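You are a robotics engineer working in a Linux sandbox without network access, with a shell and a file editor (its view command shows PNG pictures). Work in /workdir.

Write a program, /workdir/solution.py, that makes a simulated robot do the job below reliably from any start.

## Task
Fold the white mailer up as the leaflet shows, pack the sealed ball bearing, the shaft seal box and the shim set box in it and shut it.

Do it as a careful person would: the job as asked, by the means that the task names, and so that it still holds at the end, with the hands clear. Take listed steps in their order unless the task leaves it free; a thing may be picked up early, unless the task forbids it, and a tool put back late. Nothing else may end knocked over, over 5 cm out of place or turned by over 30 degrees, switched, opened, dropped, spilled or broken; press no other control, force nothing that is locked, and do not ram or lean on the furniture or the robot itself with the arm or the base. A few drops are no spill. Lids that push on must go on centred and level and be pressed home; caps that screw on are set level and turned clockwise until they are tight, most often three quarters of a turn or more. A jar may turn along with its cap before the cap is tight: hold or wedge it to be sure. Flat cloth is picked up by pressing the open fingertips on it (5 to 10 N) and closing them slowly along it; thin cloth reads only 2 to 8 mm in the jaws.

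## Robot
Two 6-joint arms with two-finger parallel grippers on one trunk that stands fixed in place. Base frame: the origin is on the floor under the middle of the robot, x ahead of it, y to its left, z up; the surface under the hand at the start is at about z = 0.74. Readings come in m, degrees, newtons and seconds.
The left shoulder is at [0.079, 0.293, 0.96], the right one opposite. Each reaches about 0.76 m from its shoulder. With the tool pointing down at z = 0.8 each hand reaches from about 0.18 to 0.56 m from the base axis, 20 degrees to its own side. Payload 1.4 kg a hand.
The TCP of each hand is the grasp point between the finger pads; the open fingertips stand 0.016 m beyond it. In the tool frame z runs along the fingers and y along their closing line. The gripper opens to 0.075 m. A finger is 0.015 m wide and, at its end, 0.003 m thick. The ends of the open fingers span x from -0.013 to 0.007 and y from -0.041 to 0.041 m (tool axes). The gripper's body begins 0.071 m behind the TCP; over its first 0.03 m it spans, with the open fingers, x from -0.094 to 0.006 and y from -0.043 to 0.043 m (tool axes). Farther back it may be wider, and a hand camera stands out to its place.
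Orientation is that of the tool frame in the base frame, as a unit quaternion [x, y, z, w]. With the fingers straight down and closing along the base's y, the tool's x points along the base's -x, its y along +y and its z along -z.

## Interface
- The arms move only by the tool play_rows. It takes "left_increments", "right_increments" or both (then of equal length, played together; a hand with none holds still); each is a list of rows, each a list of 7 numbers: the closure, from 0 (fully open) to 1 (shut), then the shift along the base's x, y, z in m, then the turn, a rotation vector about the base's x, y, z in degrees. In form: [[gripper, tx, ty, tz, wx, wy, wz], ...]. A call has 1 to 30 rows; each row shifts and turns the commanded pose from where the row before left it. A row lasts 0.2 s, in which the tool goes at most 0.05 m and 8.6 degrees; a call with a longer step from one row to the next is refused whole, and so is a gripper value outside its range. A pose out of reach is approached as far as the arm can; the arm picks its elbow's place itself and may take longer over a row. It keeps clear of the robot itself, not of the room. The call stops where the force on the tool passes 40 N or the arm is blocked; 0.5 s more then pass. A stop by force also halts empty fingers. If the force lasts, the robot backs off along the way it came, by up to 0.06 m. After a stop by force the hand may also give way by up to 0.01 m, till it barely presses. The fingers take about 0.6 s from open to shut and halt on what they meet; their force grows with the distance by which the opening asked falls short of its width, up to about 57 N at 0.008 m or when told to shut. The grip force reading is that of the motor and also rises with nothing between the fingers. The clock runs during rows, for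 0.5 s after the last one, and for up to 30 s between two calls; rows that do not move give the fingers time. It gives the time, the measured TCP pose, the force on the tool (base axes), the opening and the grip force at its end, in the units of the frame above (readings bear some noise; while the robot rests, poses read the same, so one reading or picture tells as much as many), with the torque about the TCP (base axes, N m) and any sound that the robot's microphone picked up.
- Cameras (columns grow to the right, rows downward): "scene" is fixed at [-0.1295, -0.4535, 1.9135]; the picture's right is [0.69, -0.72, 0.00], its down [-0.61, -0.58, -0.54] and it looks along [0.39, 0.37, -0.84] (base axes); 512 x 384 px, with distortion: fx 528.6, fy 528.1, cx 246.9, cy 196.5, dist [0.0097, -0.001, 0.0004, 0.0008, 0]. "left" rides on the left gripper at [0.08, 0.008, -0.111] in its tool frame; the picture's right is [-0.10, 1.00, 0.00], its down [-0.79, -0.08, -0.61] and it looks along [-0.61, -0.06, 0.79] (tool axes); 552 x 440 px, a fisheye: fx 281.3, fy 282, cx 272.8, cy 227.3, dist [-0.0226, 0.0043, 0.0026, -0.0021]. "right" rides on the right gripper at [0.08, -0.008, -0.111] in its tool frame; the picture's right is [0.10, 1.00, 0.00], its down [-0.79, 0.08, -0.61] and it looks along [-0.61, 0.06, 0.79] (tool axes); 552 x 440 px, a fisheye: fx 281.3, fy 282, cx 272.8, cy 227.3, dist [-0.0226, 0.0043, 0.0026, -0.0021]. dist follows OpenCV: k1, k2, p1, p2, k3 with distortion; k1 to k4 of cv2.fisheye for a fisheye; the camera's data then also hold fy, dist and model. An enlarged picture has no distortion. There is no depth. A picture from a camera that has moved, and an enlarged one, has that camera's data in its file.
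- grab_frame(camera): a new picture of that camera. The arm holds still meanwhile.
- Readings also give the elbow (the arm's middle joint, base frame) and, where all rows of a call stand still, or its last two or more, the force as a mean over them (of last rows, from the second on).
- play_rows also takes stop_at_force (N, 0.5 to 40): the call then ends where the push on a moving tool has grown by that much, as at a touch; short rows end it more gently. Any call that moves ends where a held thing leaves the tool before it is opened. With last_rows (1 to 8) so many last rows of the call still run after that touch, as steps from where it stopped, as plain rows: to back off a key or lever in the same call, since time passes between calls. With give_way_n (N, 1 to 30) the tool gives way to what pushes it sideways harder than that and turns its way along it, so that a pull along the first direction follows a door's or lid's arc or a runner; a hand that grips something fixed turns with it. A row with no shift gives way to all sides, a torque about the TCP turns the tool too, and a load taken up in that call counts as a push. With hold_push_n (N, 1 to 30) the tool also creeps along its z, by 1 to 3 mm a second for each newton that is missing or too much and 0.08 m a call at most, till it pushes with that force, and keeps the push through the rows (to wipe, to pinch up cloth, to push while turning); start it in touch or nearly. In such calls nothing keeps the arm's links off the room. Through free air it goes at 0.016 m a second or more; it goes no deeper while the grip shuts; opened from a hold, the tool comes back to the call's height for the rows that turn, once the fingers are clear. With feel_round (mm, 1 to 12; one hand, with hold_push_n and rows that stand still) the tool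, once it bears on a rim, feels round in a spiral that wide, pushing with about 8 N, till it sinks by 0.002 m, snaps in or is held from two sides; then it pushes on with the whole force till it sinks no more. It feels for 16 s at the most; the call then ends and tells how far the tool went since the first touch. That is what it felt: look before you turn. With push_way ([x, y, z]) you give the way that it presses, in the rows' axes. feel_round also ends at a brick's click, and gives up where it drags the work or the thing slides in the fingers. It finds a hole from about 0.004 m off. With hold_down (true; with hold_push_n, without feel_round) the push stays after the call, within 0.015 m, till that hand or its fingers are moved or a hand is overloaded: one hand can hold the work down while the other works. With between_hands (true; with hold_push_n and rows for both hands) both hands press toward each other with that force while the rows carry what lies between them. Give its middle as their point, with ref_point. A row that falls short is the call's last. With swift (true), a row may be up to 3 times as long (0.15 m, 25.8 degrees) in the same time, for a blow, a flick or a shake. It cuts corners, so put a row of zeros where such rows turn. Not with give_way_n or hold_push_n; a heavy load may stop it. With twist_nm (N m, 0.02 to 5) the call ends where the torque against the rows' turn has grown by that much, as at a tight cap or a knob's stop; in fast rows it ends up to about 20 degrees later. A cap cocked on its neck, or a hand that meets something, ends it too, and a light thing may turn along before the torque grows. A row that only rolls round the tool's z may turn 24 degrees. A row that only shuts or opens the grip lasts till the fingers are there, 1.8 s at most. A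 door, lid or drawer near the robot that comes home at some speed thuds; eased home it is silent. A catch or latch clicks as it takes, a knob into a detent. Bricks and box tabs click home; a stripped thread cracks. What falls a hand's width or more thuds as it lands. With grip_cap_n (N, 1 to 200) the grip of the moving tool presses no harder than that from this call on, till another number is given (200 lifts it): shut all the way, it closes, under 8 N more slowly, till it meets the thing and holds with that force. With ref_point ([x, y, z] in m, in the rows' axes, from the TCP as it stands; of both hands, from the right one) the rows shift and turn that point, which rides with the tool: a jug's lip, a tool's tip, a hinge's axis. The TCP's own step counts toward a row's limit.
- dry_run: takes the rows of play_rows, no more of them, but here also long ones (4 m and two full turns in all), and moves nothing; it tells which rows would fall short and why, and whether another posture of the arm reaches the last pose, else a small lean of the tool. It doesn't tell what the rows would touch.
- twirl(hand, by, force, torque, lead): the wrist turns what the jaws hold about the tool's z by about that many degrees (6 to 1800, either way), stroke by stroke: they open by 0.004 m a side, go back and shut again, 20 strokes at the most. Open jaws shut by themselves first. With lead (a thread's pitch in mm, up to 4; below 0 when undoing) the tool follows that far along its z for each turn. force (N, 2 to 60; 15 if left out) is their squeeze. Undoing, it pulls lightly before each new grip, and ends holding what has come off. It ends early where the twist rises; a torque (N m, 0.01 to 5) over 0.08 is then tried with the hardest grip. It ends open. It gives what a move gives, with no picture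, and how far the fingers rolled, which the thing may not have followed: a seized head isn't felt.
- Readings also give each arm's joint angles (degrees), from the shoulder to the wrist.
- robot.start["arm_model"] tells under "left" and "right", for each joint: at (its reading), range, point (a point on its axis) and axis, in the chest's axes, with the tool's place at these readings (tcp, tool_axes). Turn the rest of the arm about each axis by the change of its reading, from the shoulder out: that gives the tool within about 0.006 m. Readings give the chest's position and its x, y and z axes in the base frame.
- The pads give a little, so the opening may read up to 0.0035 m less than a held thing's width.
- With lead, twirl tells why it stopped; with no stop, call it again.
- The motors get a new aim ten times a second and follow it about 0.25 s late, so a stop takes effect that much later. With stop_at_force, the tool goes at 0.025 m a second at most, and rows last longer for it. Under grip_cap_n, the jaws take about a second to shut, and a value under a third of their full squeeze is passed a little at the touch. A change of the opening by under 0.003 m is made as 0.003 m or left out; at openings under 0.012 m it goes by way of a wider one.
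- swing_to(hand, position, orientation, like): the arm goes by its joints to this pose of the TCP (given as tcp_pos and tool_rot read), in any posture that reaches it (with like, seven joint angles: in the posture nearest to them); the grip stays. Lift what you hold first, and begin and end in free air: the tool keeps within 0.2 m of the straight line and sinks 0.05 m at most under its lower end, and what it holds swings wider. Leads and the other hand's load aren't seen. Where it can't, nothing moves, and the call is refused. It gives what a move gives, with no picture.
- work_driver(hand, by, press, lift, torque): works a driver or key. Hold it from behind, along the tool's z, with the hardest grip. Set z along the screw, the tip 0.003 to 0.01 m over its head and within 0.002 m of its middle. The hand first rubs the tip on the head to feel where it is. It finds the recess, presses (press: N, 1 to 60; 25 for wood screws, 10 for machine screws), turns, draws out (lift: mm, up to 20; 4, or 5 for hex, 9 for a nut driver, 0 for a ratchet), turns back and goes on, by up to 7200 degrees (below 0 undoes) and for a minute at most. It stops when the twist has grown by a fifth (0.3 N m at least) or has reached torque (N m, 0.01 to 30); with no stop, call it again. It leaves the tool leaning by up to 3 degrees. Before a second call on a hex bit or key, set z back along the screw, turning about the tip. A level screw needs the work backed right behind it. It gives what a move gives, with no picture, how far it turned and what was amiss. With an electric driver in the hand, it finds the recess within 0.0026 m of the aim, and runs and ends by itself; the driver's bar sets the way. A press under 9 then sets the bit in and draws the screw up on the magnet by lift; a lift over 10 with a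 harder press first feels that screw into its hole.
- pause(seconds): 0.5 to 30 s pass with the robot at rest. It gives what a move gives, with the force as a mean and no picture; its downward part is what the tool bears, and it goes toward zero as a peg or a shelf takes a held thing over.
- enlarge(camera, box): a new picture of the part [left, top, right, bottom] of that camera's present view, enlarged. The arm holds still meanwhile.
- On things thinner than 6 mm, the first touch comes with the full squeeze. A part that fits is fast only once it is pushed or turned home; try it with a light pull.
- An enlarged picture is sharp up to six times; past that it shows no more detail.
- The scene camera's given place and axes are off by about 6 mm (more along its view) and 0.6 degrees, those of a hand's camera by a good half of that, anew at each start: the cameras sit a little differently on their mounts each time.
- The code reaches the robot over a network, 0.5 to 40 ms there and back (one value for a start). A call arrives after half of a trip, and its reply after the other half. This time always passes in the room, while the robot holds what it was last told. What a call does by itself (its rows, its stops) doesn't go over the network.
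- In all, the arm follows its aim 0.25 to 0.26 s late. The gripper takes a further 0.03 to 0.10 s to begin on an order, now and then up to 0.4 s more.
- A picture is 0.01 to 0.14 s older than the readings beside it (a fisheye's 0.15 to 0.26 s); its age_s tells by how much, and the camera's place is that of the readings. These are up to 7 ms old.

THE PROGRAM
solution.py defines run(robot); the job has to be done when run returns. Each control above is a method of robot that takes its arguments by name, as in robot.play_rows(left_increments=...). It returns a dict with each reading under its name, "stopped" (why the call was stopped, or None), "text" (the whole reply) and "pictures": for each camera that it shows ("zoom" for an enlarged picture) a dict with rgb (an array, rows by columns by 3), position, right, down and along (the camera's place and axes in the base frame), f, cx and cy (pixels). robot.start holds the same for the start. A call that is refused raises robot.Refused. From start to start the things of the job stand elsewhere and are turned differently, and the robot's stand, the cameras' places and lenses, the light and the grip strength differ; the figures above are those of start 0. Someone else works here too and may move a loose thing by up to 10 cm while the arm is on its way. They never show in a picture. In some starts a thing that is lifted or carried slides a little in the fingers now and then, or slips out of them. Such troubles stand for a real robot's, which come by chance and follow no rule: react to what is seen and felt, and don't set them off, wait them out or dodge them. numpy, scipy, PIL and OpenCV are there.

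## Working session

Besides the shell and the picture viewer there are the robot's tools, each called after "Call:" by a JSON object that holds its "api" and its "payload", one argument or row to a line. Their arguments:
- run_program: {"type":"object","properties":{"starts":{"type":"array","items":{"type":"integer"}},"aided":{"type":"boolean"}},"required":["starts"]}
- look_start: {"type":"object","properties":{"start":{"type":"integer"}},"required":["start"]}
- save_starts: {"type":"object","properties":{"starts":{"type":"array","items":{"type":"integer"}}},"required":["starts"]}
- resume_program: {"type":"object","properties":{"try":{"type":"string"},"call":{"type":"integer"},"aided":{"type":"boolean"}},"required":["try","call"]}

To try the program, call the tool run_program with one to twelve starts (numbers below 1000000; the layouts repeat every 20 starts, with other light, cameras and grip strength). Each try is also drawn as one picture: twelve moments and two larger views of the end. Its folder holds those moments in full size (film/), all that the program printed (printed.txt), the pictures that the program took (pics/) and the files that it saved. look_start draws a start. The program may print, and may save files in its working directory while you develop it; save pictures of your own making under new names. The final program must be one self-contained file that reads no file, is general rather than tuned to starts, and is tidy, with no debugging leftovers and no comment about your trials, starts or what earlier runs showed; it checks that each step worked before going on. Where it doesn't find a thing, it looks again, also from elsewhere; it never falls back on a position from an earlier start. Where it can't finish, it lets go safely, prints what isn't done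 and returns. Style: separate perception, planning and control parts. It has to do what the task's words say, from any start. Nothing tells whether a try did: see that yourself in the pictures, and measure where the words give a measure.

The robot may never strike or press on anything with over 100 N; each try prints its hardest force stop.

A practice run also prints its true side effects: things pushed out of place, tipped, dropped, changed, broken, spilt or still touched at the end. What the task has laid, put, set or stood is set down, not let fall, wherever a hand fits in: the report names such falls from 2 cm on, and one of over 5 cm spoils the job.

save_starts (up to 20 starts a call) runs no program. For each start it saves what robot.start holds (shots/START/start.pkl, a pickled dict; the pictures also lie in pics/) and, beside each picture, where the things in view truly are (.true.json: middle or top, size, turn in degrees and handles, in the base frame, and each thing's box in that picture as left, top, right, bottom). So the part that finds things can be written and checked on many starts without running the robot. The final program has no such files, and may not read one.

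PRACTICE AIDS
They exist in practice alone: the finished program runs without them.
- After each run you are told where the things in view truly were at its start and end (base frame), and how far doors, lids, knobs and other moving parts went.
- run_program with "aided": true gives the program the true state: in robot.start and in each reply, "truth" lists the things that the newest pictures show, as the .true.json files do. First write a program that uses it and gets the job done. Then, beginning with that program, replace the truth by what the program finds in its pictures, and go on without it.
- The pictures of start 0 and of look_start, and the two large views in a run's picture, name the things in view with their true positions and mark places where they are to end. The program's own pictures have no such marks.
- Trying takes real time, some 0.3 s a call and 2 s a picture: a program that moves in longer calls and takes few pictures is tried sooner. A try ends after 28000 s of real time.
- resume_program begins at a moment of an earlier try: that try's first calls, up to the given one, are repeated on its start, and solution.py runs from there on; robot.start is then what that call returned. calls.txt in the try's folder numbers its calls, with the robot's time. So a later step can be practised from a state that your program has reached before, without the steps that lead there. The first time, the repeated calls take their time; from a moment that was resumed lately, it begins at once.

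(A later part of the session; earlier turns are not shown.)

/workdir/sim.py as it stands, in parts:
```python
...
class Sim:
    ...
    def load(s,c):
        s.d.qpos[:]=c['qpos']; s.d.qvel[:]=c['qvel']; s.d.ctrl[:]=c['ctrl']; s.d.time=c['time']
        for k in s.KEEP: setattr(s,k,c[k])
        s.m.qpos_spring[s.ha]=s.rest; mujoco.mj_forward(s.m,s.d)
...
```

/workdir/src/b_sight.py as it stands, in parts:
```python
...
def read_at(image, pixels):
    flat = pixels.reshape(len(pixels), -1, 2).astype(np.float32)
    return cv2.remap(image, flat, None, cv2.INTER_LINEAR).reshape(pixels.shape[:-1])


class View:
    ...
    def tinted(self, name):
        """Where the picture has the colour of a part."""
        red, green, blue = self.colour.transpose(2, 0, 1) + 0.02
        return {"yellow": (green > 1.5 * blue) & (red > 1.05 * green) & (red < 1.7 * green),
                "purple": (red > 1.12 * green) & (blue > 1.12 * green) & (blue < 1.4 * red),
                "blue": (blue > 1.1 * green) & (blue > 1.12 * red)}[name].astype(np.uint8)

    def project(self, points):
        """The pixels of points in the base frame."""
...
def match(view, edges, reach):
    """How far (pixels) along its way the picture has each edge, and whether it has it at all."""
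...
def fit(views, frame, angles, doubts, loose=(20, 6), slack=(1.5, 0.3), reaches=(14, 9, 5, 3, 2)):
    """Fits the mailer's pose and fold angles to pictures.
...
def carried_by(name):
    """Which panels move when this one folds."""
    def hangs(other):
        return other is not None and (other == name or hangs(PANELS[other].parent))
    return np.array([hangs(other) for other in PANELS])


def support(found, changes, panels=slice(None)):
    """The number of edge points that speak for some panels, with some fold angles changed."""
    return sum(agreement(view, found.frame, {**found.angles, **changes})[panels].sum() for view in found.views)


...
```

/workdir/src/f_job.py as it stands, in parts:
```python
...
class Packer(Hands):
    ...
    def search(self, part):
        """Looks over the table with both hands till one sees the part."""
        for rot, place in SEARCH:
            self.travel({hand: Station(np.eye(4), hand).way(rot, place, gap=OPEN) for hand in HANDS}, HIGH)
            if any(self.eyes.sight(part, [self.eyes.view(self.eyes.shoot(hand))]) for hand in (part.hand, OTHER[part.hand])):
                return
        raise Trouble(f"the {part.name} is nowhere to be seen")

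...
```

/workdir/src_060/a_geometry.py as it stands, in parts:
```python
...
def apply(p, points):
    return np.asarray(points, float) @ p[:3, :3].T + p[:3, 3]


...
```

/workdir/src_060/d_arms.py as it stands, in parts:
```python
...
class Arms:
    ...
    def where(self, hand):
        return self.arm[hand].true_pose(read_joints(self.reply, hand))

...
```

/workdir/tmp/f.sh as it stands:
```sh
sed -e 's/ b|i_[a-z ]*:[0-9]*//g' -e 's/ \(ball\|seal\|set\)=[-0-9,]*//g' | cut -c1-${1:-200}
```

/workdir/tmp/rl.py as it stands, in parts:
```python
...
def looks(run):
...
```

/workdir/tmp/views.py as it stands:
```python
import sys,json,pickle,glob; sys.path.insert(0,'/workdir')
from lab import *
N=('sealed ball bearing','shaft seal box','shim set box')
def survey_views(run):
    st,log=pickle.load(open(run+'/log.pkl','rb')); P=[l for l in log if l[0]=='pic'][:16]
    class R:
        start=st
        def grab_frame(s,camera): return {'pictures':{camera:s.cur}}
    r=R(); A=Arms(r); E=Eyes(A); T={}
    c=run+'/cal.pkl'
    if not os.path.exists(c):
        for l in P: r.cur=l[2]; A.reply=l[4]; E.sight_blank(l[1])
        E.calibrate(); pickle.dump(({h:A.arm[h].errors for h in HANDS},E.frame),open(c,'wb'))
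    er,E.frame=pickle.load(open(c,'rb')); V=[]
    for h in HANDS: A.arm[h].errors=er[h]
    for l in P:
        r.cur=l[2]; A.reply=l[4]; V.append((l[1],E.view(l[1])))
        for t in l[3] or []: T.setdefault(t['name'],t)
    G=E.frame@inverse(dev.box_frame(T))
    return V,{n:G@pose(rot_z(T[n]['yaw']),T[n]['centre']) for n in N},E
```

```bash
cd /workdir && sed -n '/^def match/,/^def support/p' src/b_sight.py && cat > tmp/v2.py <<'E'
import sys; sys.path.insert(0,'/workdir/tmp')
from rl import *
runs=sorted(sum((glob.glob(f'/workdir/runs/{r}_*') for r in ('057','060')),[]))[int(sys.argv[1])::2]; out=[]
for run in runs:
    for n,V,frame,angles,expect,T in looks(run):
        if not expect: continue
        sprung=[k for k,a in angles.items() if a not in (0,90)]; doubts={**dict.fromkeys(sprung,3),**dict.fromkeys(expect,8)}
        f=fit(V,frame,{**angles,**expect},doubts); old=support(f,angles)>support(f,{})+20
        if old: f=fit(V,frame,angles,doubts)
        for name,angle in expect.items():
            ch=[f.angles[name],*range(min(angle-40,-15),max(angle+40,15),3)]
            out.append((run[-11:],n,name,angle,angles[name],T.get(name,{}).get('now'),old,ch,[support(f,{name:c},carried_by(name)) for c in ch]))
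    pickle.dump(out,open(f'/workdir/tmp/scan{sys.argv[1]}.pkl','wb'))
E
(OMP_NUM_THREADS=1 python3 tmp/v2.py 0 > tmp/v2_0.txt 2>&1 &); OMP_NUM_THREADS=1 timeout 560 python3 tmp/v2.py 1; ls -la tmp/scan*.pkl
```

```text
def match(view, edges, reach):
    """How far (pixels) along its way the picture has each edge, and whether it has it at all."""
    steps = np.arange(-reach - 3, reach + 3.1, 0.5)
    pixels = edges.pixels[:, None] + edges.way[:, None] * steps[:, None]
    beside = 1.5 * edges.way[:, None, ::-1] * [1, -1]
    light, card, table = (read_at(image, pixels) for image in (view.light, view.card, view.table))
    brown = sum(read_at(view.brown, pixels + k * beside) for k in (-1, 0, 1)) / 3
    rims = (light[:, 4:-8] - light[:, 8:-4]) * (card[:, :-12] > 0.5) * (table[:, 12:] > 0.5)
    cuts = (brown[:, 4:-8] + brown[:, 6:-6] + brown[:, 8:-4]) / 2
    answer, steps = np.where(edges.cut[:, None], cuts, rims), steps[6:-6]
    best = np.argmax(answer * (1 - 0.5 * abs(steps) / reach), 1)
    near = abs(steps - steps[best, None]) <= 2.5
    peak = (answer * near).max(1)
    weight = np.maximum(answer - 0.6 * peak[:, None], 0) * near + 1e-12
    return weight @ steps / weight.sum(1), (peak > 0.09) & (abs(steps[best]) < reach)


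def agreement(view, frame, angles):
    """For each panel, the number of its edge points that the picture bears out, less those that it denies."""
    edges = OUTLINE.seen(view, frame, angles)
    if not len(edges.panel):
        return np.zeros(len(PANELS))
    inside, outside = edges.pixels - 3 * edges.way, edges.pixels + 3 * edges.way
    rims = read_at(view.card, inside) * read_at(view.table, outside) - read_at(view.table, inside)
    brown = read_at(view.near_brown, edges.pixels)
    cuts = brown - 0.7 * (1 - brown) * (read_at(view.card, edges.pixels) + read_at(view.table, edges.pixels))
    return np.bincount(edges.panel, np.where(edges.cut, cuts, rims), len(PANELS))


def fit(views, frame, angles, doubts, loose=(20, 6), slack=(1.5, 0.3), reaches=(14, 9, 5, 3, 2)):
    """Fits the mailer's pose and fold angles to pictures.

    doubts says by how many degrees some angles may be off; loose, how far (mm, degrees) the mailer may have slid;
    slack, how far each camera may be from its known place."""
    names = list(doubts)
    prior = 1 / np.r_[loose[0], loose, list(doubts.values()), np.tile(np.repeat(slack, 3), len(views))] ** 2

    def state(x, index=None):
        own = np.zeros(6) if index is None else x[3 + len(names):].reshape(-1, 6)[index]
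        return (frame @ pose(rot_z(x[2]), [*x[:2] * MM, 0]) @ pose(exp_rot(np.radians(own[3:])), own[:3] * MM),
                {**angles, **{name: angles.get(name, 0) + change for name, change in zip(names, x[3:])}})

    def offsets(x, index, edges):
        poses = OUTLINE.poses(*state(x, index))[edges.panel]
        places = np.einsum("nij,nj->ni", poses[:, :3, :3], edges.point) + poses[:, :3, 3]
        return ((views[index].project(places) - edges.pixels) * edges.way).sum(1)

    x, information, matched = np.zeros(len(prior)), np.diag(prior), 0
    for reach in reaches:
        parts = []
        for index, view in enumerate(views):
            edges = OUTLINE.seen(view, *state(x, index))
            if len(edges.panel) >= 10:
                slopes = [offsets(x + 0.01 * step, index, edges) / 0.01 for step in np.eye(len(x))]
                parts.append((*match(view, edges, reach), np.column_stack(slopes)))
        if not parts:
            break
        shift, found, slopes = map(np.concatenate, zip(*parts))
        move = np.zeros(len(x))
        for width in (1, 0.5, 0.25, 0.25):
            weight = 0.3 * found / (1 + ((slopes @ move - shift) / (width * reach)) ** 2) ** 2
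            information = slopes.T @ (slopes * weight[:, None]) + np.diag(prior)
            move = np.linalg.solve(information, slopes.T @ (weight * shift) - prior * x)
        x, matched = x + move, int((found & (abs(slopes @ move - shift) < 1)).sum())
    frame_found, angles_found = state(x)
    aligned = [view.placed(frame_found @ inverse(state(x, index)[0]) @ view.place) for index, view in enumerate(views)]
    return Fit(frame_found, angles_found, aligned, np.sqrt(np.diag(np.linalg.inv(information))), matched)


def carried_by(name):
    """Which panels move when this one folds."""
    def hangs(other):
        return other is not None and (other == name or hangs(PANELS[other].parent))
    return np.array([hangs(other) for other in PANELS])


def support(found, changes, panels=slice(None)):
-rw-r--r-- 1 agent agent 302618 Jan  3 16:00 tmp/scan0.pkl
-rw-r--r-- 1 agent agent 331855 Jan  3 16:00 tmp/scan1.pkl
```

```bash
cd /workdir && sleep 20; cat tmp/v2_0.txt; cat > tmp/v3.py <<'E'
import pickle,numpy as np
D=pickle.load(open('tmp/scan0.pkl','rb'))+pickle.load(open('tmp/scan1.pkl','rb')); print(len(D))
AB=lambda n:''.join(w[0] for w in n.split()).upper()
for run,n,name,exp,was,true,old,ch,sc in D:
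    if true is None: continue
    ch=np.array(ch); sc=np.array(sc); a=ch[sc.argmax()] if sc.max()>sc[0]+.2*abs(sc[0])+5 else ch[0]
    s2=sc-0.5*np.maximum(0,(ch-exp)*np.sign(exp-was or 1)-4)*(np.arange(len(ch))>0); b=ch[s2.argmax()] if s2.max()>sc[0]+.2*abs(sc[0])+5 else ch[0]
    if max(abs(a-true),abs(b-true),abs(ch[0]-true))>9: print(run,n,AB(name),f'was {was:.0f} exp {exp} true {true:.0f} fit {ch[0]:.0f}({sc[0]:.0f}) scan {a:.0f}({sc.max():.0f}) new {b:.0f}','old'*int(old))
E
python3 tmp/v3.py
```

```text
781
057_start24 95 RLW was 0 exp 52 true 0 fit 51(8) scan 48(17) new 48 
057_start24 122 BW was 0 exp 77 true -0 fit 76(32) scan 69(71) new 69 
057_start24 122 L was 0 exp -60 true -0 fit -57(13) scan -57(20) new -57 
057_start24 145 FW was 0 exp 19 true 0 fit 18(179) scan 18(183) new 18 
057_start24 164 FW was 18 exp 85 true 0 fit 86(121) scan 86(125) new 86 
057_start24 276 L was -59 exp -61 true -0 fit -59(12) scan -59(16) new -59 
057_start24 307 ROW was 1 exp 6 true 0 fit 11(117) scan 11(117) new 11 
057_start24 343 L was -58 exp -61 true -0 fit -63(99) scan -63(99) new -63 
057_start24 504 L was -13 exp 88 true -15 fit 82(275) scan 82(276) new 82 
057_start24 504 T was 60 exp 78 true 61 fit 87(7) scan 117(41) new 102 
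057_start28 98 RLW was 0 exp 52 true 0 fit 50(23) scan 50(28) new 50 
057_start28 127 BW was 0 exp 77 true -0 fit 76(88) scan 76(97) new 76 
057_start28 127 L was 0 exp -60 true -0 fit -54(43) scan -54(43) new -54 
057_start28 151 FW was 0 exp 19 true 0 fit 18(184) scan 18(185) new 18 
057_start28 170 FW was 18 exp 85 true 0 fit 86(142) scan 86(159) new 86 
057_start28 283 LWT was 90 exp 50 true 72 fit 90(25) scan 27(50) new 33 old
057_start28 283 LIW was 90 exp 55 true 107 fit 90(0) scan 90(0) new 90 old
057_start28 291 L was -58 exp -61 true -0 fit -60(22) scan -60(30) new -60 
057_start28 321 ROW was 1 exp 6 true 0 fit 11(123) scan 11(123) new 11 
057_start28 353 L was -59 exp -61 true -0 fit -64(95) scan -64(95) new -64 
057_start28 526 L was -6 exp 88 true -7 fit 86(178) scan 86(178) new 86 
057_start28 526 T was 56 exp 78 true 56 fit 76(7) scan 76(7) new 76 
057_start30 69 RLW was 0 exp 52 true 0 fit 50(14) scan 50(21) new 50 
057_start30 98 BW was 0 exp 77 true -0 fit 75(99) scan 75(101) new 75 
057_start30 98 L was 0 exp -60 true -0 fit -54(58) scan -54(59) new -54 
057_start30 130 FW was 0 exp 19 true 0 fit 18(186) scan 18(187) new 18 
057_start30 152 FW was 18 exp 85 true 0 fit 87(113) scan 87(113) new 87 
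057_start30 261 L was -63 exp -61 true -0 fit -62(24) scan -62(24) new -62 
057_start30 321 L was -62 exp -61 true -0 fit -65(124) scan -65(126) new -65 
057_start30 491 T was 61 exp 78 true 62 fit 75(7) scan 75(7) new 75 
057_start32 85 RLW was 0 exp 52 true 0 fit 51(12) scan 48(21) new 48 
057_start32 113 BW was 0 exp 77 true -0 fit 76(104) scan 76(113) new 76 
057_start32 113 L was 0 exp -60 true -0 fit -54(49) scan -54(50) new -54 
057_start32 136 FW was 0 exp 19 true 0 fit 18(186) scan 18(187) new 18 
057_start32 155 FW was 18 exp 85 true 0 fit 86(126) scan 86(142) new 86 
057_start32 259 L was -62 exp -61 true -0 fit -61(20) scan -61(20) new -61 
057_start32 300 ROW was 1 exp 6 true 0 fit 10(129) scan 10(129) new 10 
057_start32 494 T was 61 exp 78 true 62 fit 75(6) scan 75(6) new 75 
057_start35 102 RLW was 0 exp 52 true 0 fit 49(6) scan 48(15) new 48 
057_start35 130 BW was 0 exp 77 true -0 fit 77(64) scan 77(82) new 77 
057_start35 130 L was 0 exp -60 true -0 fit -56(35) scan -56(35) new -56 
057_start35 152 FW was 0 exp 19 true 0 fit 18(171) scan 18(180) new 18 
057_start35 171 FW was 18 exp 85 true 0 fit 87(153) scan 87(153) new 87 
057_start35 277 L was -65 exp -61 true -0 fit -62(23) scan -62(25) new -62 
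057_start35 303 ROW was 2 exp 6 true 0 fit 12(110) scan 12(110) new 12 
057_start35 488 T was 56 exp 78 true 56 fit 76(6) scan 76(6) new 76 
057_start39 106 RLW was 0 exp 52 true 0 fit 52(2) scan 48(14) new 48 
057_start39 135 BW was 0 exp 77 true -0 fit 73(75) scan 73(91) new 73 
057_start39 135 L was 0 exp -60 true -0 fit -54(40) scan -54(41) new -54 
057_start39 157 FW was 0 exp 19 true 0 fit 18(184) scan 18(185) new 18 
057_start39 177 FW was 18 exp 85 true 0 fit 86(97) scan 86(97) new 86 
057_start39 286 L was -63 exp -61 true -0 fit -61(13) scan -61(13) new -61 
057_start39 316 ROW was 2 exp 6 true 0 fit 10(112) scan 10(112) new 10 
057_start39 513 L was -7 exp 88 true -8 fit 86(177) scan 86(177) new 86 
057_start39 513 T was 55 exp 78 true 55 fit 76(5) scan 76(7) new 76 
060_start24 99 RLW was 0 exp 52 true 0 fit 52(11) scan 51(19) new 51 
060_start24 128 BW was 0 exp 77 true -0 fit 76(26) scan 69(59) new 69 
060_start24 128 L was 0 exp -60 true -0 fit -56(11) scan -64(19) new -64 
060_start24 150 FW was 0 exp 19 true 0 fit 18(177) scan 18(182) new 18 
060_start24 171 FW was 18 exp 85 true 0 fit 86(113) scan 86(120) new 86 
060_start24 296 LWT was 90 exp 50 true 73 fit 59(28) scan 69(56) new 69 
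060_start24 296 LIW was 90 exp 55 true 106 fit 56(27) scan 56(27) new 56 
060_start24 383 LWT was 90 exp 50 true 38 fit 48(126) scan 48(126) new 48 
060_start24 430 LWT was 90 exp 50 true 33 fit 47(93) scan 47(116) new 47 
060_start24 430 LIW was 90 exp 55 true 71 fit 60(74) scan 60(74) new 60 
060_start24 470 LWT was 90 exp 50 true 30 fit 48(47) scan 54(83) new 54 
060_start24 470 LIW was 90 exp 55 true 71 fit 56(46) scan 60(61) new 60 
060_start24 502 LWT was 90 exp 50 true 28 fit 48(51) scan 54(69) new 54 
060_start24 502 LIW was 90 exp 55 true 72 fit 54(49) scan 54(57) new 54 
060_start34 68 RLW was 0 exp 52 true 0 fit 51(23) scan 51(29) new 51 
060_start34 97 BW was 0 exp 77 true -0 fit 75(31) scan 69(66) new 69 
060_start34 97 L was 0 exp -60 true -0 fit -56(18) scan -56(23) new -56 
060_start34 119 FW was 0 exp 19 true 0 fit 18(177) scan 18(180) new 18 
060_start34 140 FW was 18 exp 85 true 0 fit 86(104) scan 86(122) new 86 
060_start34 356 LWT was 90 exp 50 true 32 fit 46(67) scan 48(117) new 48 
060_start34 356 LIW was 90 exp 55 true 70 fit 58(48) scan 60(71) new 60 
060_start34 400 LWT was 90 exp 50 true 32 fit 47(62) scan 51(103) new 51 
060_start34 400 LIW was 90 exp 55 true 70 fit 58(43) scan 60(69) new 60 
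060_start34 443 LWT was 90 exp 50 true 32 fit 45(70) scan 48(114) new 48 
060_start34 443 LIW was 90 exp 55 true 70 fit 59(48) scan 60(72) new 60 
060_start34 488 LWT was 90 exp 50 true 32 fit 45(78) scan 48(124) new 48 
060_start34 488 LIW was 90 exp 55 true 70 fit 59(51) scan 60(76) new 60 
060_start41 100 RLW was 0 exp 52 true 0 fit 50(5) scan 48(17) new 48 
060_start41 126 BW was 0 exp 77 true -0 fit 76(60) scan 72(81) new 72 
060_start41 126 L was 0 exp -60 true -0 fit -55(9) scan -55(15) new -55 
060_start41 150 FW was 0 exp 19 true 0 fit 18(184) scan 18(185) new 18 
060_start41 169 FW was 18 exp 85 true 0 fit 86(107) scan 86(123) new 86 
060_start41 277 LWT was 90 exp 50 true 55 fit 46(99) scan 48(127) new 48 
060_start41 277 LIW was 90 exp 55 true 49 fit 59(43) scan 63(73) new 63 
060_start41 303 L was -58 exp -61 true -0 fit -56(15) scan -56(16) new -56 
060_start41 331 ROW was 1 exp 6 true 0 fit 9(119) scan 9(119) new 9 
060_start41 362 L was -56 exp -61 true -0 fit -65(62) scan -65(63) new -65 
060_start41 464 RLW was 38 exp 79 true 74 fit 74(18) scan 105(30) new 74 
060_start41 526 L was -5 exp 88 true -7 fit 87(97) scan 87(97) new 87 
060_start43 100 RLW was 0 exp 52 true 0 fit 51(8) scan 48(16) new 48 
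060_start43 127 BW was 0 exp 77 true -0 fit 75(59) scan 75(74) new 75 
060_start43 127 L was 0 exp -60 true -0 fit -56(12) scan -56(17) new -56 
060_start43 148 FW was 0 exp 19 true 0 fit 11(188) scan 11(188) new 11 
060_start43 157 FW was 11 exp 19 true 0 fit 25(177) scan 25(181) new 25 
060_start43 177 FW was 25 exp 85 true 0 fit 85(108) scan 85(108) new 85 
060_start43 282 L was -59 exp -61 true -0 fit -57(13) scan -57(16) new -57 
060_start43 512 L was -8 exp 88 true -9 fit 86(181) scan 86(181) new 86 
060_start43 512 T was 56 exp 78 true 56 fit 76(7) scan 76(8) new 76 
060_start47 87 RLW was 0 exp 52 true 0 fit 51(8) scan 48(17) new 48 
060_start47 115 BW was 0 exp 77 true -0 fit 76(95) scan 76(99) new 76 
060_start47 115 L was 0 exp -60 true -0 fit -54(58) scan -54(58) new -54 
060_start47 138 FW was 0 exp 19 true -0 fit 9(180) scan 9(181) new 9 
060_start47 150 FW was 9 exp 19 true -0 fit 24(167) scan 24(179) new 24 
060_start47 171 FW was 24 exp 85 true -0 fit 85(121) scan 85(121) new 85 
060_start47 302 L was -62 exp -61 true -0 fit -61(44) scan -61(44) new -61 
060_start47 562 L was -8 exp 88 true -9 fit 86(172) scan 86(172) new 86 
060_start47 562 T was 55 exp 78 true 55 fit 76(7) scan 76(7) new 76 
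057_start26 81 RLW was -0 exp 52 true 0 fit 51(19) scan 51(24) new 51 
057_start26 107 BW was 0 exp 77 true -0 fit 76(58) scan 69(88) new 69 
057_start26 107 L was 0 exp -60 true -0 fit -54(48) scan -54(48) new -54 
057_start26 127 FW was 0 exp 19 true 0 fit 17(162) scan 17(170) new 17 
057_start26 146 FW was 17 exp 85 true 0 fit 86(127) scan 86(127) new 86 
057_start26 257 L was -61 exp -61 true -0 fit -59(33) scan -59(33) new -59 
057_start26 465 L was -14 exp 88 true -15 fit 86(162) scan 86(166) new 86 
057_start26 465 T was 59 exp 78 true 59 fit 76(7) scan 76(8) new 76 
057_start31 95 RLW was 0 exp 52 true 0 fit 51(12) scan 51(16) new 51 
057_start31 118 BW was 0 exp 77 true -0 fit 77(43) scan 75(59) new 75 
057_start31 118 L was 0 exp -60 true -0 fit -56(11) scan -56(17) new -56 
057_start31 139 FW was 0 exp 19 true 0 fit 17(178) scan 17(185) new 17 
057_start31 160 FW was 17 exp 85 true 0 fit 86(115) scan 86(123) new 86 
057_start31 275 L was -59 exp -61 true -0 fit -59(15) scan -59(18) new -59 
057_start31 328 L was -58 exp -61 true -0 fit -65(95) scan -65(96) new -65 
057_start31 490 L was -14 exp 88 true -15 fit 86(176) scan 86(176) new 86 
057_start31 490 T was 62 exp 78 true 62 fit 75(7) scan 75(7) new 75 
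057_start34 70 RLW was 0 exp 52 true 0 fit 51(22) scan 51(29) new 51 
057_start34 96 BW was 0 exp 77 true -0 fit 75(56) scan 69(89) new 69 
057_start34 96 L was 0 exp -60 true -0 fit -57(25) scan -57(28) new -57 
057_start34 116 FW was 0 exp 19 true 0 fit 17(178) scan 17(184) new 17 
057_start34 137 FW was 17 exp 85 true 0 fit 86(103) scan 86(110) new 86 
057_start34 272 LWT was 53 exp 30 true 57 fit 51(30) scan 12(48) new 24 old
057_start34 272 LIW was 60 exp 10 true 18 fit 57(-0) scan 30(11) new 30 old
057_start34 295 LWT was 46 exp 30 true 63 fit 45(73) scan 45(73) new 45 old
057_start34 295 LIW was 34 exp 10 true 5 fit 29(43) scan 29(44) new 29 old
057_start34 317 LWT was 45 exp 30 true 67 fit 46(71) scan 46(73) new 46 
057_start34 317 LIW was 29 exp 10 true -2 fit 26(42) scan 26(43) new 26 
057_start34 339 LWT was 46 exp 30 true 68 fit 47(67) scan 47(68) new 47 
057_start34 339 LIW was 26 exp 10 true 0 fit 28(39) scan 28(39) new 28 
057_start34 361 LWT was 47 exp 30 true 69 fit 46(73) scan 46(73) new 46 old
057_start34 361 LIW was 28 exp 10 true -3 fit 28(43) scan 28(43) new 28 old
057_start37 98 RLW was 0 exp 52 true 0 fit 51(5) scan 48(13) new 48 
057_start37 125 BW was 0 exp 77 true -0 fit 77(61) scan 77(72) new 77 
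057_start37 125 L was 0 exp -60 true -0 fit -56(6) scan -56(11) new -56 
057_start37 159 FW was 0 exp 19 true 0 fit 18(188) scan 18(188) new 18 
057_start37 180 FW was 18 exp 85 true 0 fit 86(106) scan 86(111) new 86 
057_start37 292 L was -59 exp -61 true -0 fit -58(18) scan -58(18) new -58 
057_start37 322 ROW was 1 exp 6 true 0 fit 11(114) scan 11(114) new 11 
057_start37 509 T was 55 exp 78 true 55 fit 75(5) scan 75(6) new 75 
057_start40 94 RLW was 0 exp 52 true 0 fit 50(8) scan 48(20) new 48 
057_start40 123 BW was 0 exp 77 true -0 fit 75(48) scan 72(72) new 72 
057_start40 123 L was 0 exp -60 true -0 fit -52(30) scan -52(31) new -52 
057_start40 148 FW was 0 exp 19 true 0 fit 18(186) scan 18(188) new 18 
057_start40 167 FW was 18 exp 85 true 0 fit 85(99) scan 85(99) new 85 
057_start40 271 L was -60 exp -61 true -0 fit -56(15) scan -56(18) new -56 
057_start40 496 L was -7 exp 88 true -8 fit 86(178) scan 86(178) new 86 
057_start40 496 T was 59 exp 78 true 56 fit 76(5) scan 76(6) new 76 
060_start37 102 RLW was 0 exp 52 true 0 fit 51(10) scan 48(20) new 48 
060_start37 131 BW was 0 exp 77 true -0 fit 76(65) scan 76(74) new 76 
060_start37 131 L was 0 exp -60 true -0 fit -56(8) scan -64(16) new -64 
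060_start37 153 FW was 0 exp 19 true 0 fit 18(188) scan 18(188) new 18 
060_start37 174 FW was 18 exp 85 true 0 fit 86(100) scan 86(100) new 86 
060_start37 287 L was -60 exp -61 true -0 fit -57(10) scan -57(16) new -57 
060_start37 524 T was 56 exp 78 true 56 fit 76(5) scan 76(5) new 76 
060_start42 93 RLW was 0 exp 52 true 0 fit 52(22) scan 52(26) new 52 
060_start42 122 BW was 0 exp 77 true -0 fit 74(56) scan 69(84) new 69 
060_start42 122 L was 0 exp -60 true -0 fit -53(42) scan -53(42) new -53 
060_start42 144 FW was 0 exp 19 true 0 fit 18(181) scan 18(185) new 18 
060_start42 165 FW was 18 exp 85 true 0 fit 86(130) scan 86(130) new 86 
060_start45 75 RLW was 0 exp 52 true 0 fit 50(9) scan 48(19) new 48 
060_start45 104 BW was 0 exp 77 true -0 fit 74(83) scan 74(103) new 74 
060_start45 104 L was 0 exp -60 true -0 fit -54(39) scan -54(39) new -54 
060_start45 124 FW was 0 exp 19 true 0 fit 12(186) scan 12(186) new 12 
060_start45 134 FW was 12 exp 19 true 0 fit 26(178) scan 26(183) new 26 
060_start45 154 FW was 26 exp 85 true 0 fit 87(130) scan 87(130) new 87 
060_start45 263 L was -62 exp -61 true -0 fit -57(7) scan -74(15) new -74 
060_start45 416 RLW was 38 exp 79 true 75 fit 74(19) scan 105(31) new 72 
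060_start45 479 L was -7 exp 88 true -9 fit 86(92) scan 86(92) new 86 
060_start53 85 RLW was 0 exp 52 true 0 fit 51(9) scan 48(18) new 48 
060_start53 114 BW was 0 exp 77 true -0 fit 76(99) scan 76(104) new 76 
060_start53 114 L was 0 exp -60 true -0 fit -54(61) scan -54(63) new -54 
060_start53 140 FW was 0 exp 19 true 0 fit 12(84) scan 12(84) new 12 
060_start53 152 FW was 12 exp 19 true 0 fit 26(119) scan 26(119) new 26 
060_start53 172 FW was 26 exp 85 true 0 fit 87(156) scan 87(156) new 87 
060_start53 286 L was -63 exp -61 true -0 fit -60(27) scan -60(29) new -60 
060_start53 316 ROW was 1 exp 6 true 0 fit 10(124) scan 10(124) new 10 
060_start53 531 L was -15 exp 88 true -16 fit 86(174) scan 86(174) new 86 
060_start53 531 T was 63 exp 78 true 63 fit 75(6) scan 75(6) new 75 
060_start58 84 RLW was 0 exp 52 true 0 fit 48(3) scan 45(17) new 45 
060_start58 111 BW was 0 exp 77 true -0 fit 77(77) scan 77(91) new 77 
060_start58 111 L was 0 exp -60 true -0 fit -55(37) scan -55(37) new -55 
060_start58 131 FW was 0 exp 19 true 0 fit 12(178) scan 12(180) new 12 
060_start58 141 FW was 12 exp 19 true 0 fit 25(167) scan 25(176) new 25 
060_start58 162 FW was 25 exp 85 true 0 fit 85(115) scan 85(116) new 85 
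060_start58 265 L was -64 exp -61 true -0 fit -57(21) scan -57(21) new -57 
060_start58 296 ROW was 1 exp 6 true 0 fit 10(111) scan 10(111) new 10 
060_start58 437 RLW was 40 exp 79 true 75 fit 74(-4) scan 60(5) new 60 
060_start58 448 RLW was 73 exp 85 true 86 fit 85(-1) scan 105(6) new 51 
060_start58 518 L was -13 exp 88 true -14 fit 86(175) scan 86(175) new 86 
060_start58 518 T was 61 exp 78 true 61 fit 76(6) scan 76(7) new 76 
```

```bash
cd /workdir && cat > tmp/v3.py <<'E'
import pickle,numpy as np
D=pickle.load(open('tmp/scan0.pkl','rb'))+pickle.load(open('tmp/scan1.pkl','rb'))
AB=lambda n:''.join(w[0] for w in n.split()).upper()
for run,n,name,exp,was,true,old,ch,sc in D:
    ch=np.array(ch); sc=np.array(sc); a=ch[sc.argmax()] if sc.max()>sc[0]+.2*abs(sc[0])+5 else ch[0]
    s2=np.where((ch>=min(0,was,exp)-12)&(ch<max(0,was,exp)+12),sc,-99); b=ch[s2.argmax()] if s2.max()>sc[0]+.2*abs(sc[0])+10 else ch[0]
    if (abs(a-b)>6 or abs(b-ch[0])>8) and 'wall top' not in name and 'inner' not in name: print(run,n,AB(name),f'was {was:.0f} exp {exp} fit {ch[0]:.0f}({sc[0]:.0f}) scan {a:.0f}({sc.max():.0f}) new {b:.0f}','old'*int(old))
E
python3 tmp/v3.py | head -30; grep -h "^== .*wing\|LOOK.*LW=" runs/060_start58/log.txt | tail -7 | cut -c1-200;  grep -h "shut\|LOOK" runs/057_start24/log.txt | tail -24 | cut -c1-150 | uniq -w5 | tail -12
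```

```text
057_start24 504 T was 60 exp 78 fit 87(7) scan 117(41) new 87 
060_start24 128 L was 0 exp -60 fit -56(11) scan -64(19) new -56 
060_start34 97 LBE was 0 exp -10 fit -6(4) scan -14(14) new -6 
060_start41 464 RLW was 38 exp 79 fit 74(18) scan 105(30) new 74 
057_start26 107 LBE was 0 exp -10 fit -9(4) scan -17(12) new -9 
060_start37 131 L was 0 exp -60 fit -56(8) scan -64(16) new -56 
060_start45 263 L was -62 exp -61 fit -57(7) scan -74(15) new -57 
060_start45 416 RLW was 38 exp 79 fit 74(19) scan 105(31) new 74 
060_start58 437 RLW was 40 exp 79 fit 74(-4) scan 60(5) new 74 
060_start58 448 RLW was 73 exp 85 fit 85(-1) scan 105(6) new 85 
  LOOK[296] True m328 q0.42 at 374,-8,y-0 off -6,4,y0.7 L=-56/-64 LWT=90/83 LIW=90/96 ROW=10/9 RWT=14/13 RIW=-1/1 RLW=36/41 1.8s
  LOOK[412] True m277 q0.30 at 375,13,y0 off -3,5,y0.3 L=-62/-61 LWT=90/83 LIW=90/96 LLW=75/75 1.3s
  LOOK[425] True m293 q0.35 at 382,20,y1 off -3,3,y-0.5 L=-62/-61 LWT=90/83 LIW=90/96 LLW=86/86 1.3s
== fold the left wing: call 426 t=835 BW=90 FW=89 LBE=90 LFE=90 LIW=96 LLW=86 LOW=90 LWT=83 L=-61 RBE=90 RFE=90 RIW=91 RLW=41 ROW=90 RWT=88 box=385,17,0,y2,t0 ball=-1,51,13 seal=-4,-6,12 set=-3,-52,11
  LOOK[437] True m289 q0.27 at 371,6,y2 off -3,3,y-0.4 L=-60/-59 LWT=90/83 LIW=90/96 RLW=73/75 1.5s
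  LOOK[448] True m270 q0.28 at 379,-3,y1 off -3,3,y0.8 L=-59/-59 LWT=90/83 LIW=90/96 RLW=88/86 1.5s
== fold the right wing: call 449 t=898 BW=89 FW=90 LBE=90 LFE=90 LIW=96 LLW=86 LOW=90 LWT=83 L=-59 RBE=90 RFE=90 RIW=91 RLW=86 ROW=90 RWT=88 box=382,-6,0,y0,t0 ball=-5,52,13 seal=-6,-6,12 set=-4,-52,1
[490] shut:414 l(-15,149,190) e(0,-1,0) w75 L=37 box=360,-1,0,y-4,t0 ball=-8,52,13 set=-10,-68,11
[491] shut:415 r(-25,42,103) e(-7,-3,-8) w36 L=60 T=126 seal=-11,-22,12 set=-11,-68,11
[492] shut:415 r(-30,42,93) e(-7,-4,-8) w36 L=67 box=359,-2,0,y-3,t0 ball=-7,52,13 seal=-10,-22,12
[493] shut:415 r(-35,41,84) e(-8,-4,-7) w36 L=71 T=123
[494] shut:415 r(-37,41,74) e(-7,-4,-6) w36 L=78
[495] shut:415 r(-30,45,88) e(7,0,4) w42 L=70 T=106 box=365,0,0,y-4,t0 ball=-9,53,13 seal=-11,-21,12 set=-12,-67,11
[496] shut:415 r(-44,45,86) e(10,-0,3) w75 L=74 T=102 box=362,1,0,y-4,t0 ball=-9,52,13 seal=-11,-22,12 set=-11,-68,11
[497] shut:415 r(-45,45,80) e(9,-0,2) w75 L=80 T=98
[498] shut:415 r(-46,47,80) e(9,2,10) w75 
[499] shut:416 r(-44,48,80) e(11,3,10) w75 
  LOOK[504] True m356 q0.53 at 359,-2,y-4 off -3,-3,y-0.3 L=82/80 T=117/98 LIW=90/87 1.5s
== fold the lid shut: call 505 t=1004 BW=91 FW=89 LBE=90 LFE=90 LIW=87 LLW=89 LOW=90 LWT=92 L=80 RBE=90 RFE=90 RIW=89 RLW=89 ROW=90 RWT=90 T=98 box=36
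```

```bash
cd /workdir && for d in runs/057_* runs/060_* runs/066_* runs/068_*; do echo "$d $(grep -E '^== fold the right wall' $d/log.txt | grep -oE ' [LR]WT=[0-9]+' | tr -d '\n') end $(grep -E '^== END' $d/log.txt | grep -oE ' ([LR]WT|L|T|[LR]LW|FW|BW)=[0-9]+' | tr -d '\n') $(grep -E 'fold_side:' $d/log.txt | uniq -w5 | cut -d' ' -f3,4 | tr '\n' ' ') $(grep -E 'shut:' $d/log.txt | tail -1 | cut -d' ' -f3,4)"; done | grep "WT"; grep -B3 -A3 "fold_side:" runs/060_start58/log.txt | cut -c1-150 | head -9
```

```text
runs/057_start24  LWT=88 RWT=90 end  BW=91 FW=89 LLW=89 LWT=92 L=80 RLW=89 RWT=90 T=98 l(-3,96,66) e(-3,3,0) r(-3,-97,66) e(-3,-4,-0)  the lid
runs/057_start26  LWT=85 RWT=89 end  BW=91 FW=89 LLW=89 LWT=90 L=91 RLW=89 RWT=89 T=89 l(-3,95,65) e(-3,2,-1) r(-1,-93,66) e(-1,0,-0)  the lid
runs/057_start28  LWT=87 RWT=89 end  BW=91 FW=89 LLW=89 LWT=87 L=91 RLW=89 RWT=89 T=89 l(-2,95,66) e(-2,2,0) r(-5,-96,67) e(-5,-4,1)  the lid
runs/057_start30  LWT=89 RWT=88 end  BW=91 FW=89 LLW=89 LWT=95 L=91 RLW=89 RWT=88 T=89 l(-4,98,68) e(-4,5,2) r(-1,-95,67) e(-1,-2,1)  the lid
runs/057_start31  LWT=90 RWT=88 end  BW=91 FW=89 LLW=89 LWT=91 L=91 RLW=89 RWT=88 T=89 l(-2,95,64) e(-2,2,-2) r(-3,-96,65) e(-3,-3,-1)  the lid
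runs/057_start32  LWT=88 RWT=90 end  BW=91 FW=89 LLW=89 LWT=93 L=91 RLW=89 RWT=90 T=89 l(-5,98,69) e(-5,5,3) r(-2,-95,65) e(-1,-2,-1)  the lid
runs/057_start35  LWT=90 RWT=80 end  BW=91 FW=89 LLW=89 LWT=93 L=91 RLW=89 RWT=80 T=89 l(-2,92,65) e(-2,-1,-1) r(-2,-95,66) e(-2,-2,-0)  the lid
runs/057_start37  LWT=87 RWT=89 end  BW=91 FW=89 LLW=89 LWT=90 L=91 RLW=89 RWT=89 T=89 l(-1,96,67) e(-1,3,1) r(-5,-96,66) e(-5,-3,-0)  the lid
runs/057_start39  LWT=87 RWT=89 end  BW=91 FW=89 LLW=89 LWT=93 L=91 RLW=89 RWT=89 T=89 l(-1,96,67) e(-1,3,1) r(-4,-95,66) e(-4,-2,-0)  the lid
runs/057_start40  LWT=88 RWT=86 end  BW=91 FW=89 LLW=89 LWT=93 L=91 RLW=89 RWT=86 T=89 l(-3,96,66) e(-3,3,-0) r(-1,-94,64) e(-1,-1,-2)  the lid
runs/060_start37  LWT=89 RWT=89 end  BW=91 FW=89 LLW=89 LWT=90 L=91 RLW=89 RWT=89 T=89 l(-2,97,66) e(-2,4,-0) r(-1,-96,67) e(-1,-3,1)  the lid
runs/060_start41  LWT=90 RWT=88 end  BW=89 FW=90 LLW=86 LWT=95 RLW=74 RWT=94 T=72 l(-3,95,65) e(-3,2,-1) r(-3,-97,66) e(-3,-4,0)  the lid
runs/060_start43  LWT=89 RWT=89 end  BW=91 FW=89 LLW=89 LWT=91 L=91 RLW=89 RWT=89 T=89 l(-2,96,67) e(-2,4,1) r(-1,-94,63) e(-1,-1,-3)  the lid
runs/060_start45  LWT=90 RWT=90 end  BW=89 FW=90 LLW=86 LWT=94 RLW=72 RWT=95 T=73 l(-1,97,66) e(-1,4,-0) r(-1,-95,65) e(-1,-2,-1)  the lid
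runs/060_start47  LWT=90 RWT=90 end  BW=91 FW=89 LLW=89 LWT=92 L=91 RLW=89 RWT=90 T=89 l(-1,96,64) e(-1,3,-2) r(-1,-93,65) e(-1,-0,-1)  the lid
runs/060_start53  LWT=90 RWT=89 end  BW=91 FW=89 LLW=89 LWT=91 L=91 RLW=89 RWT=89 T=89 l(0,94,65) e(0,1,-1) r(-1,-95,66) e(-1,-2,0)  the lid
runs/060_start58  LWT=83 RWT=88 end  BW=91 FW=89 LLW=89 LWT=93 L=91 RLW=89 RWT=88 T=89 l(-3,95,66) e(-3,2,-0) r(-2,-95,65) e(-2,-2,-1)  the lid
runs/066_start24  LWT=88 RWT=89 end  l(-2,95,67) e(-2,2,1) r(-2,-96,66) e(-2,-3,-0)  
[256] turn_down:375 r(10,-98,87) e(4,4,4) w23.9 FW=88
[257] roll_side:352 l(-3,89,87) e(5,-6,2) w29 box=380,-12,0,y-1,t0
[259] travel l(4,90,80) e(4,-3,2) w0 BW=90
[261] fold_side:325 l(-3,95,66) e(-3,2,-0) w0 LIW=96 LWT=83 box=380,-12,1,y-1,t0
  LOOK[265] True m345 q0.44 at 375,-8,y-0 off -5,4,y0.7 L=-57/-64 LWT=90/83 LIW=90/96 RLW=36/41 1.2s
== fold the left wall: call 266 t=509 BW=90 FW=88 LBE=90 LFE=90 LIW=96 LOW=90 LWT=83 L=-64 RBE=84 RFE=83 RLW=41 box=380,-12,0,y-1,t0
-- fold the right wall
--
[323] stroke:383 r(-10,-95,15) e(-2,0,-3) w9.5 g4 RWT=82 box=384,-7,0,y0,t0
```

```bash
cd /workdir && cat > tmp/v4.py <<'E'
import sys; sys.path.insert(0,'/workdir/tmp')
from rl import *
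g=np.stack(np.meshgrid(np.arange(-50,51,3),np.arange(-80,81,3),[18]),-1).reshape(-1,3)*MM
for run in sorted(sum((glob.glob(f'/workdir/runs/{r}_*') for r in ('057','060')),[])):
    for n,V,frame,angles,expect,T in looks(run):
        if expect.get('lid')==88: print(run[-11:],n,[[int(read_at(v.tinted(c).astype(np.float32),v.project(apply(frame,g))).sum()) for c in('yellow','blue','purple')] for v in V])
E
python3 tmp/v4.py
```

```text
057_start24 504 [[0, 0, 14], [0, 0, 0]]
057_start26 465 [[0, 0, 4], [0, 0, 0]]
057_start28 526 [[0, 0, 21], [0, 0, 0]]
057_start30 491 [[0, 0, 55], [0, 0, 0]]
057_start31 490 [[0, 0, 78], [0, 0, 0]]
057_start32 494 [[0, 0, 24], [0, 0, 0]]
057_start35 488 [[0, 0, 66], [0, 0, 0]]
057_start37 509 [[0, 0, 204], [0, 0, 0]]
057_start39 513 [[0, 0, 35], [0, 0, 0]]
057_start40 496 [[0, 0, 74], [0, 0, 0]]
060_start37 524 [[0, 0, 207], [0, 0, 0]]
060_start41 526 [[378, 83, 314], [57, 206, 292]]
060_start43 512 [[0, 0, 130], [0, 0, 0]]
060_start45 479 [[396, 85, 270], [128, 203, 283]]
060_start47 562 [[0, 0, 28], [0, 0, 0]]
060_start53 531 [[0, 0, 40], [0, 0, 0]]
060_start58 518 [[0, 0, 41], [0, 0, 0]]
```

```bash
cd /workdir && for d in runs/057_* runs/060_*; do grep -q "shut:" $d/log.txt && python3 - $d <<'E'
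import sys,re
L=[re.search(r'r\((.*?)\) e\((.*?)\)',l) for l in open(sys.argv[1]+'/log.txt') if re.match(r'\[\d+\] shut:',l)]
E=[(list(map(int,m[1].split(','))),list(map(int,m[2].split(',')))) for m in L if m]
print(sys.argv[1][-11:],'max e',[max((e[i] for _,e in E),key=abs) for i in range(3)],'last',E[-1], 'z:',' '.join(str(e[2]) for _,e in E[-10:]))
E
done; grep "shut:" runs/060_start41/log.txt | uniq -w5 | sh tmp/f.sh 100 | tail -16
```

```text
057_start24 max e [11, -5, 10] last ([-44, 48, 80], [11, 3, 10]) z: 0 -8 -8 -7 -6 4 3 2 10 10
057_start26 max e [8, -7, 9] last ([-51, 46, 68], [4, 1, -2]) z: -2 -6 -6 -5 -5 2 2 1 1 -2
057_start28 max e [12, -7, -9] last ([-46, 46, 68], [9, 0, -2]) z: 1 -9 -8 -6 -7 1 2 -2 1 -2
057_start30 max e [13, 4, 8] last ([-47, 48, 69], [8, 2, -1]) z: 1 -8 -7 -7 -6 2 2 0 2 -1
057_start31 max e [13, -6, 8] last ([-48, 44, 68], [7, -1, -2]) z: -1 -6 -6 -5 -5 2 1 -4 0 -2
057_start32 max e [9, -7, -7] last ([-51, 46, 69], [4, 0, -2]) z: -1 -7 -7 -5 -6 1 1 -2 3 -2
057_start35 max e [13, 9, -7] last ([-47, 46, 68], [8, 1, -2]) z: -1 -7 -7 -4 -6 2 1 -1 3 -2
057_start37 max e [9, 6, -7] last ([-50, 47, 69], [5, 2, -2]) z: 1 -7 -7 -6 -7 5 0 -2 1 -2
057_start39 max e [13, -8, -9] last ([-50, 47, 68], [5, 2, -2]) z: -2 -8 -9 -7 -6 5 5 -3 2 -2
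057_start40 max e [-9, -11, 9] last ([-55, 44, 67], [0, -1, -3]) z: -2 -8 -8 -6 -6 3 2 -2 2 -3
060_start37 max e [12, -8, -8] last ([-51, 47, 68], [4, 2, -2]) z: -8 -8 -7 -7 -7 3 1 -3 2 -2
060_start41 max e [84, -46, -41] last ([-95, -1, 29], [-40, -46, -41]) z: 3 -22 -12 -5 -4 5 -1 -2 -1 -41
060_start43 max e [10, -9, -8] last ([-51, 46, 66], [4, 1, -4]) z: -7 -8 -6 -6 -6 -1 0 -1 0 -4
060_start45 max e [83, -47, -41] last ([-97, -2, 29], [-42, -47, -41]) z: 1 -26 -12 -6 -2 4 -2 -4 -1 -41
060_start47 max e [11, -7, -10] last ([-51, 47, 67], [4, 2, -3]) z: -1 -10 -7 -6 -6 -1 1 0 2 -3
060_start53 max e [14, -6, -9] last ([-46, 48, 68], [9, 2, -2]) z: -2 -9 -8 -6 -8 3 3 0 2 -2
060_start58 max e [11, -6, -8] last ([-52, 45, 67], [3, 0, -3]) z: -8 -7 -7 -7 -7 1 2 -1 1 -3
[506] shut:424 r(1,20,103) e(-11,-25,-40) w34 L=-27 RWT=94 T=121 box=359,-7,0,y-4,t0
[507] shut:424 r(1,24,106) e(-11,-21,-37) w34 T=119
[508] shut:424 r(-17,37,130) e(-20,-8,-6) w34 L=-12 T=82
[509] shut:424 r(-21,37,118) e(-16,-8,-10) w34 L=-6 T=80
[510] shut:424 r(-12,46,123) e(1,1,3) w34 
[512] shut:426 l(-13,148,194) e(2,-2,4) w75
[513] shut:427 r(-35,28,89) e(-17,-17,-22) w34 
[514] shut:427 r(-35,36,89) e(-11,-9,-12) w34 
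[515] shut:427 r(-34,42,86) e(-7,-4,-5) w34 
[516] shut:427 r(-35,45,76) e(-5,-0,-4) w34 
[517] shut:427 r(-32,49,89) e(5,3,5) w44 
[518] shut:427 r(-54,45,82) e(-1,-0,-1) w75 
[519] shut:427 r(-58,43,76) e(-4,-2,-2) w75 
[520] shut:427 r(-61,42,70) e(-6,-3,-1) w75 
[521] shut:428 r(-95,-1,29) e(-40,-46,-41) w75 RIW=86
== fold the lid shut: call 527 t=1018 BW=89 FW=90 LBE=90 LFE=90 LIW=85 LLW=86 LOW=90 LWT=95 L=-6 RBE
```

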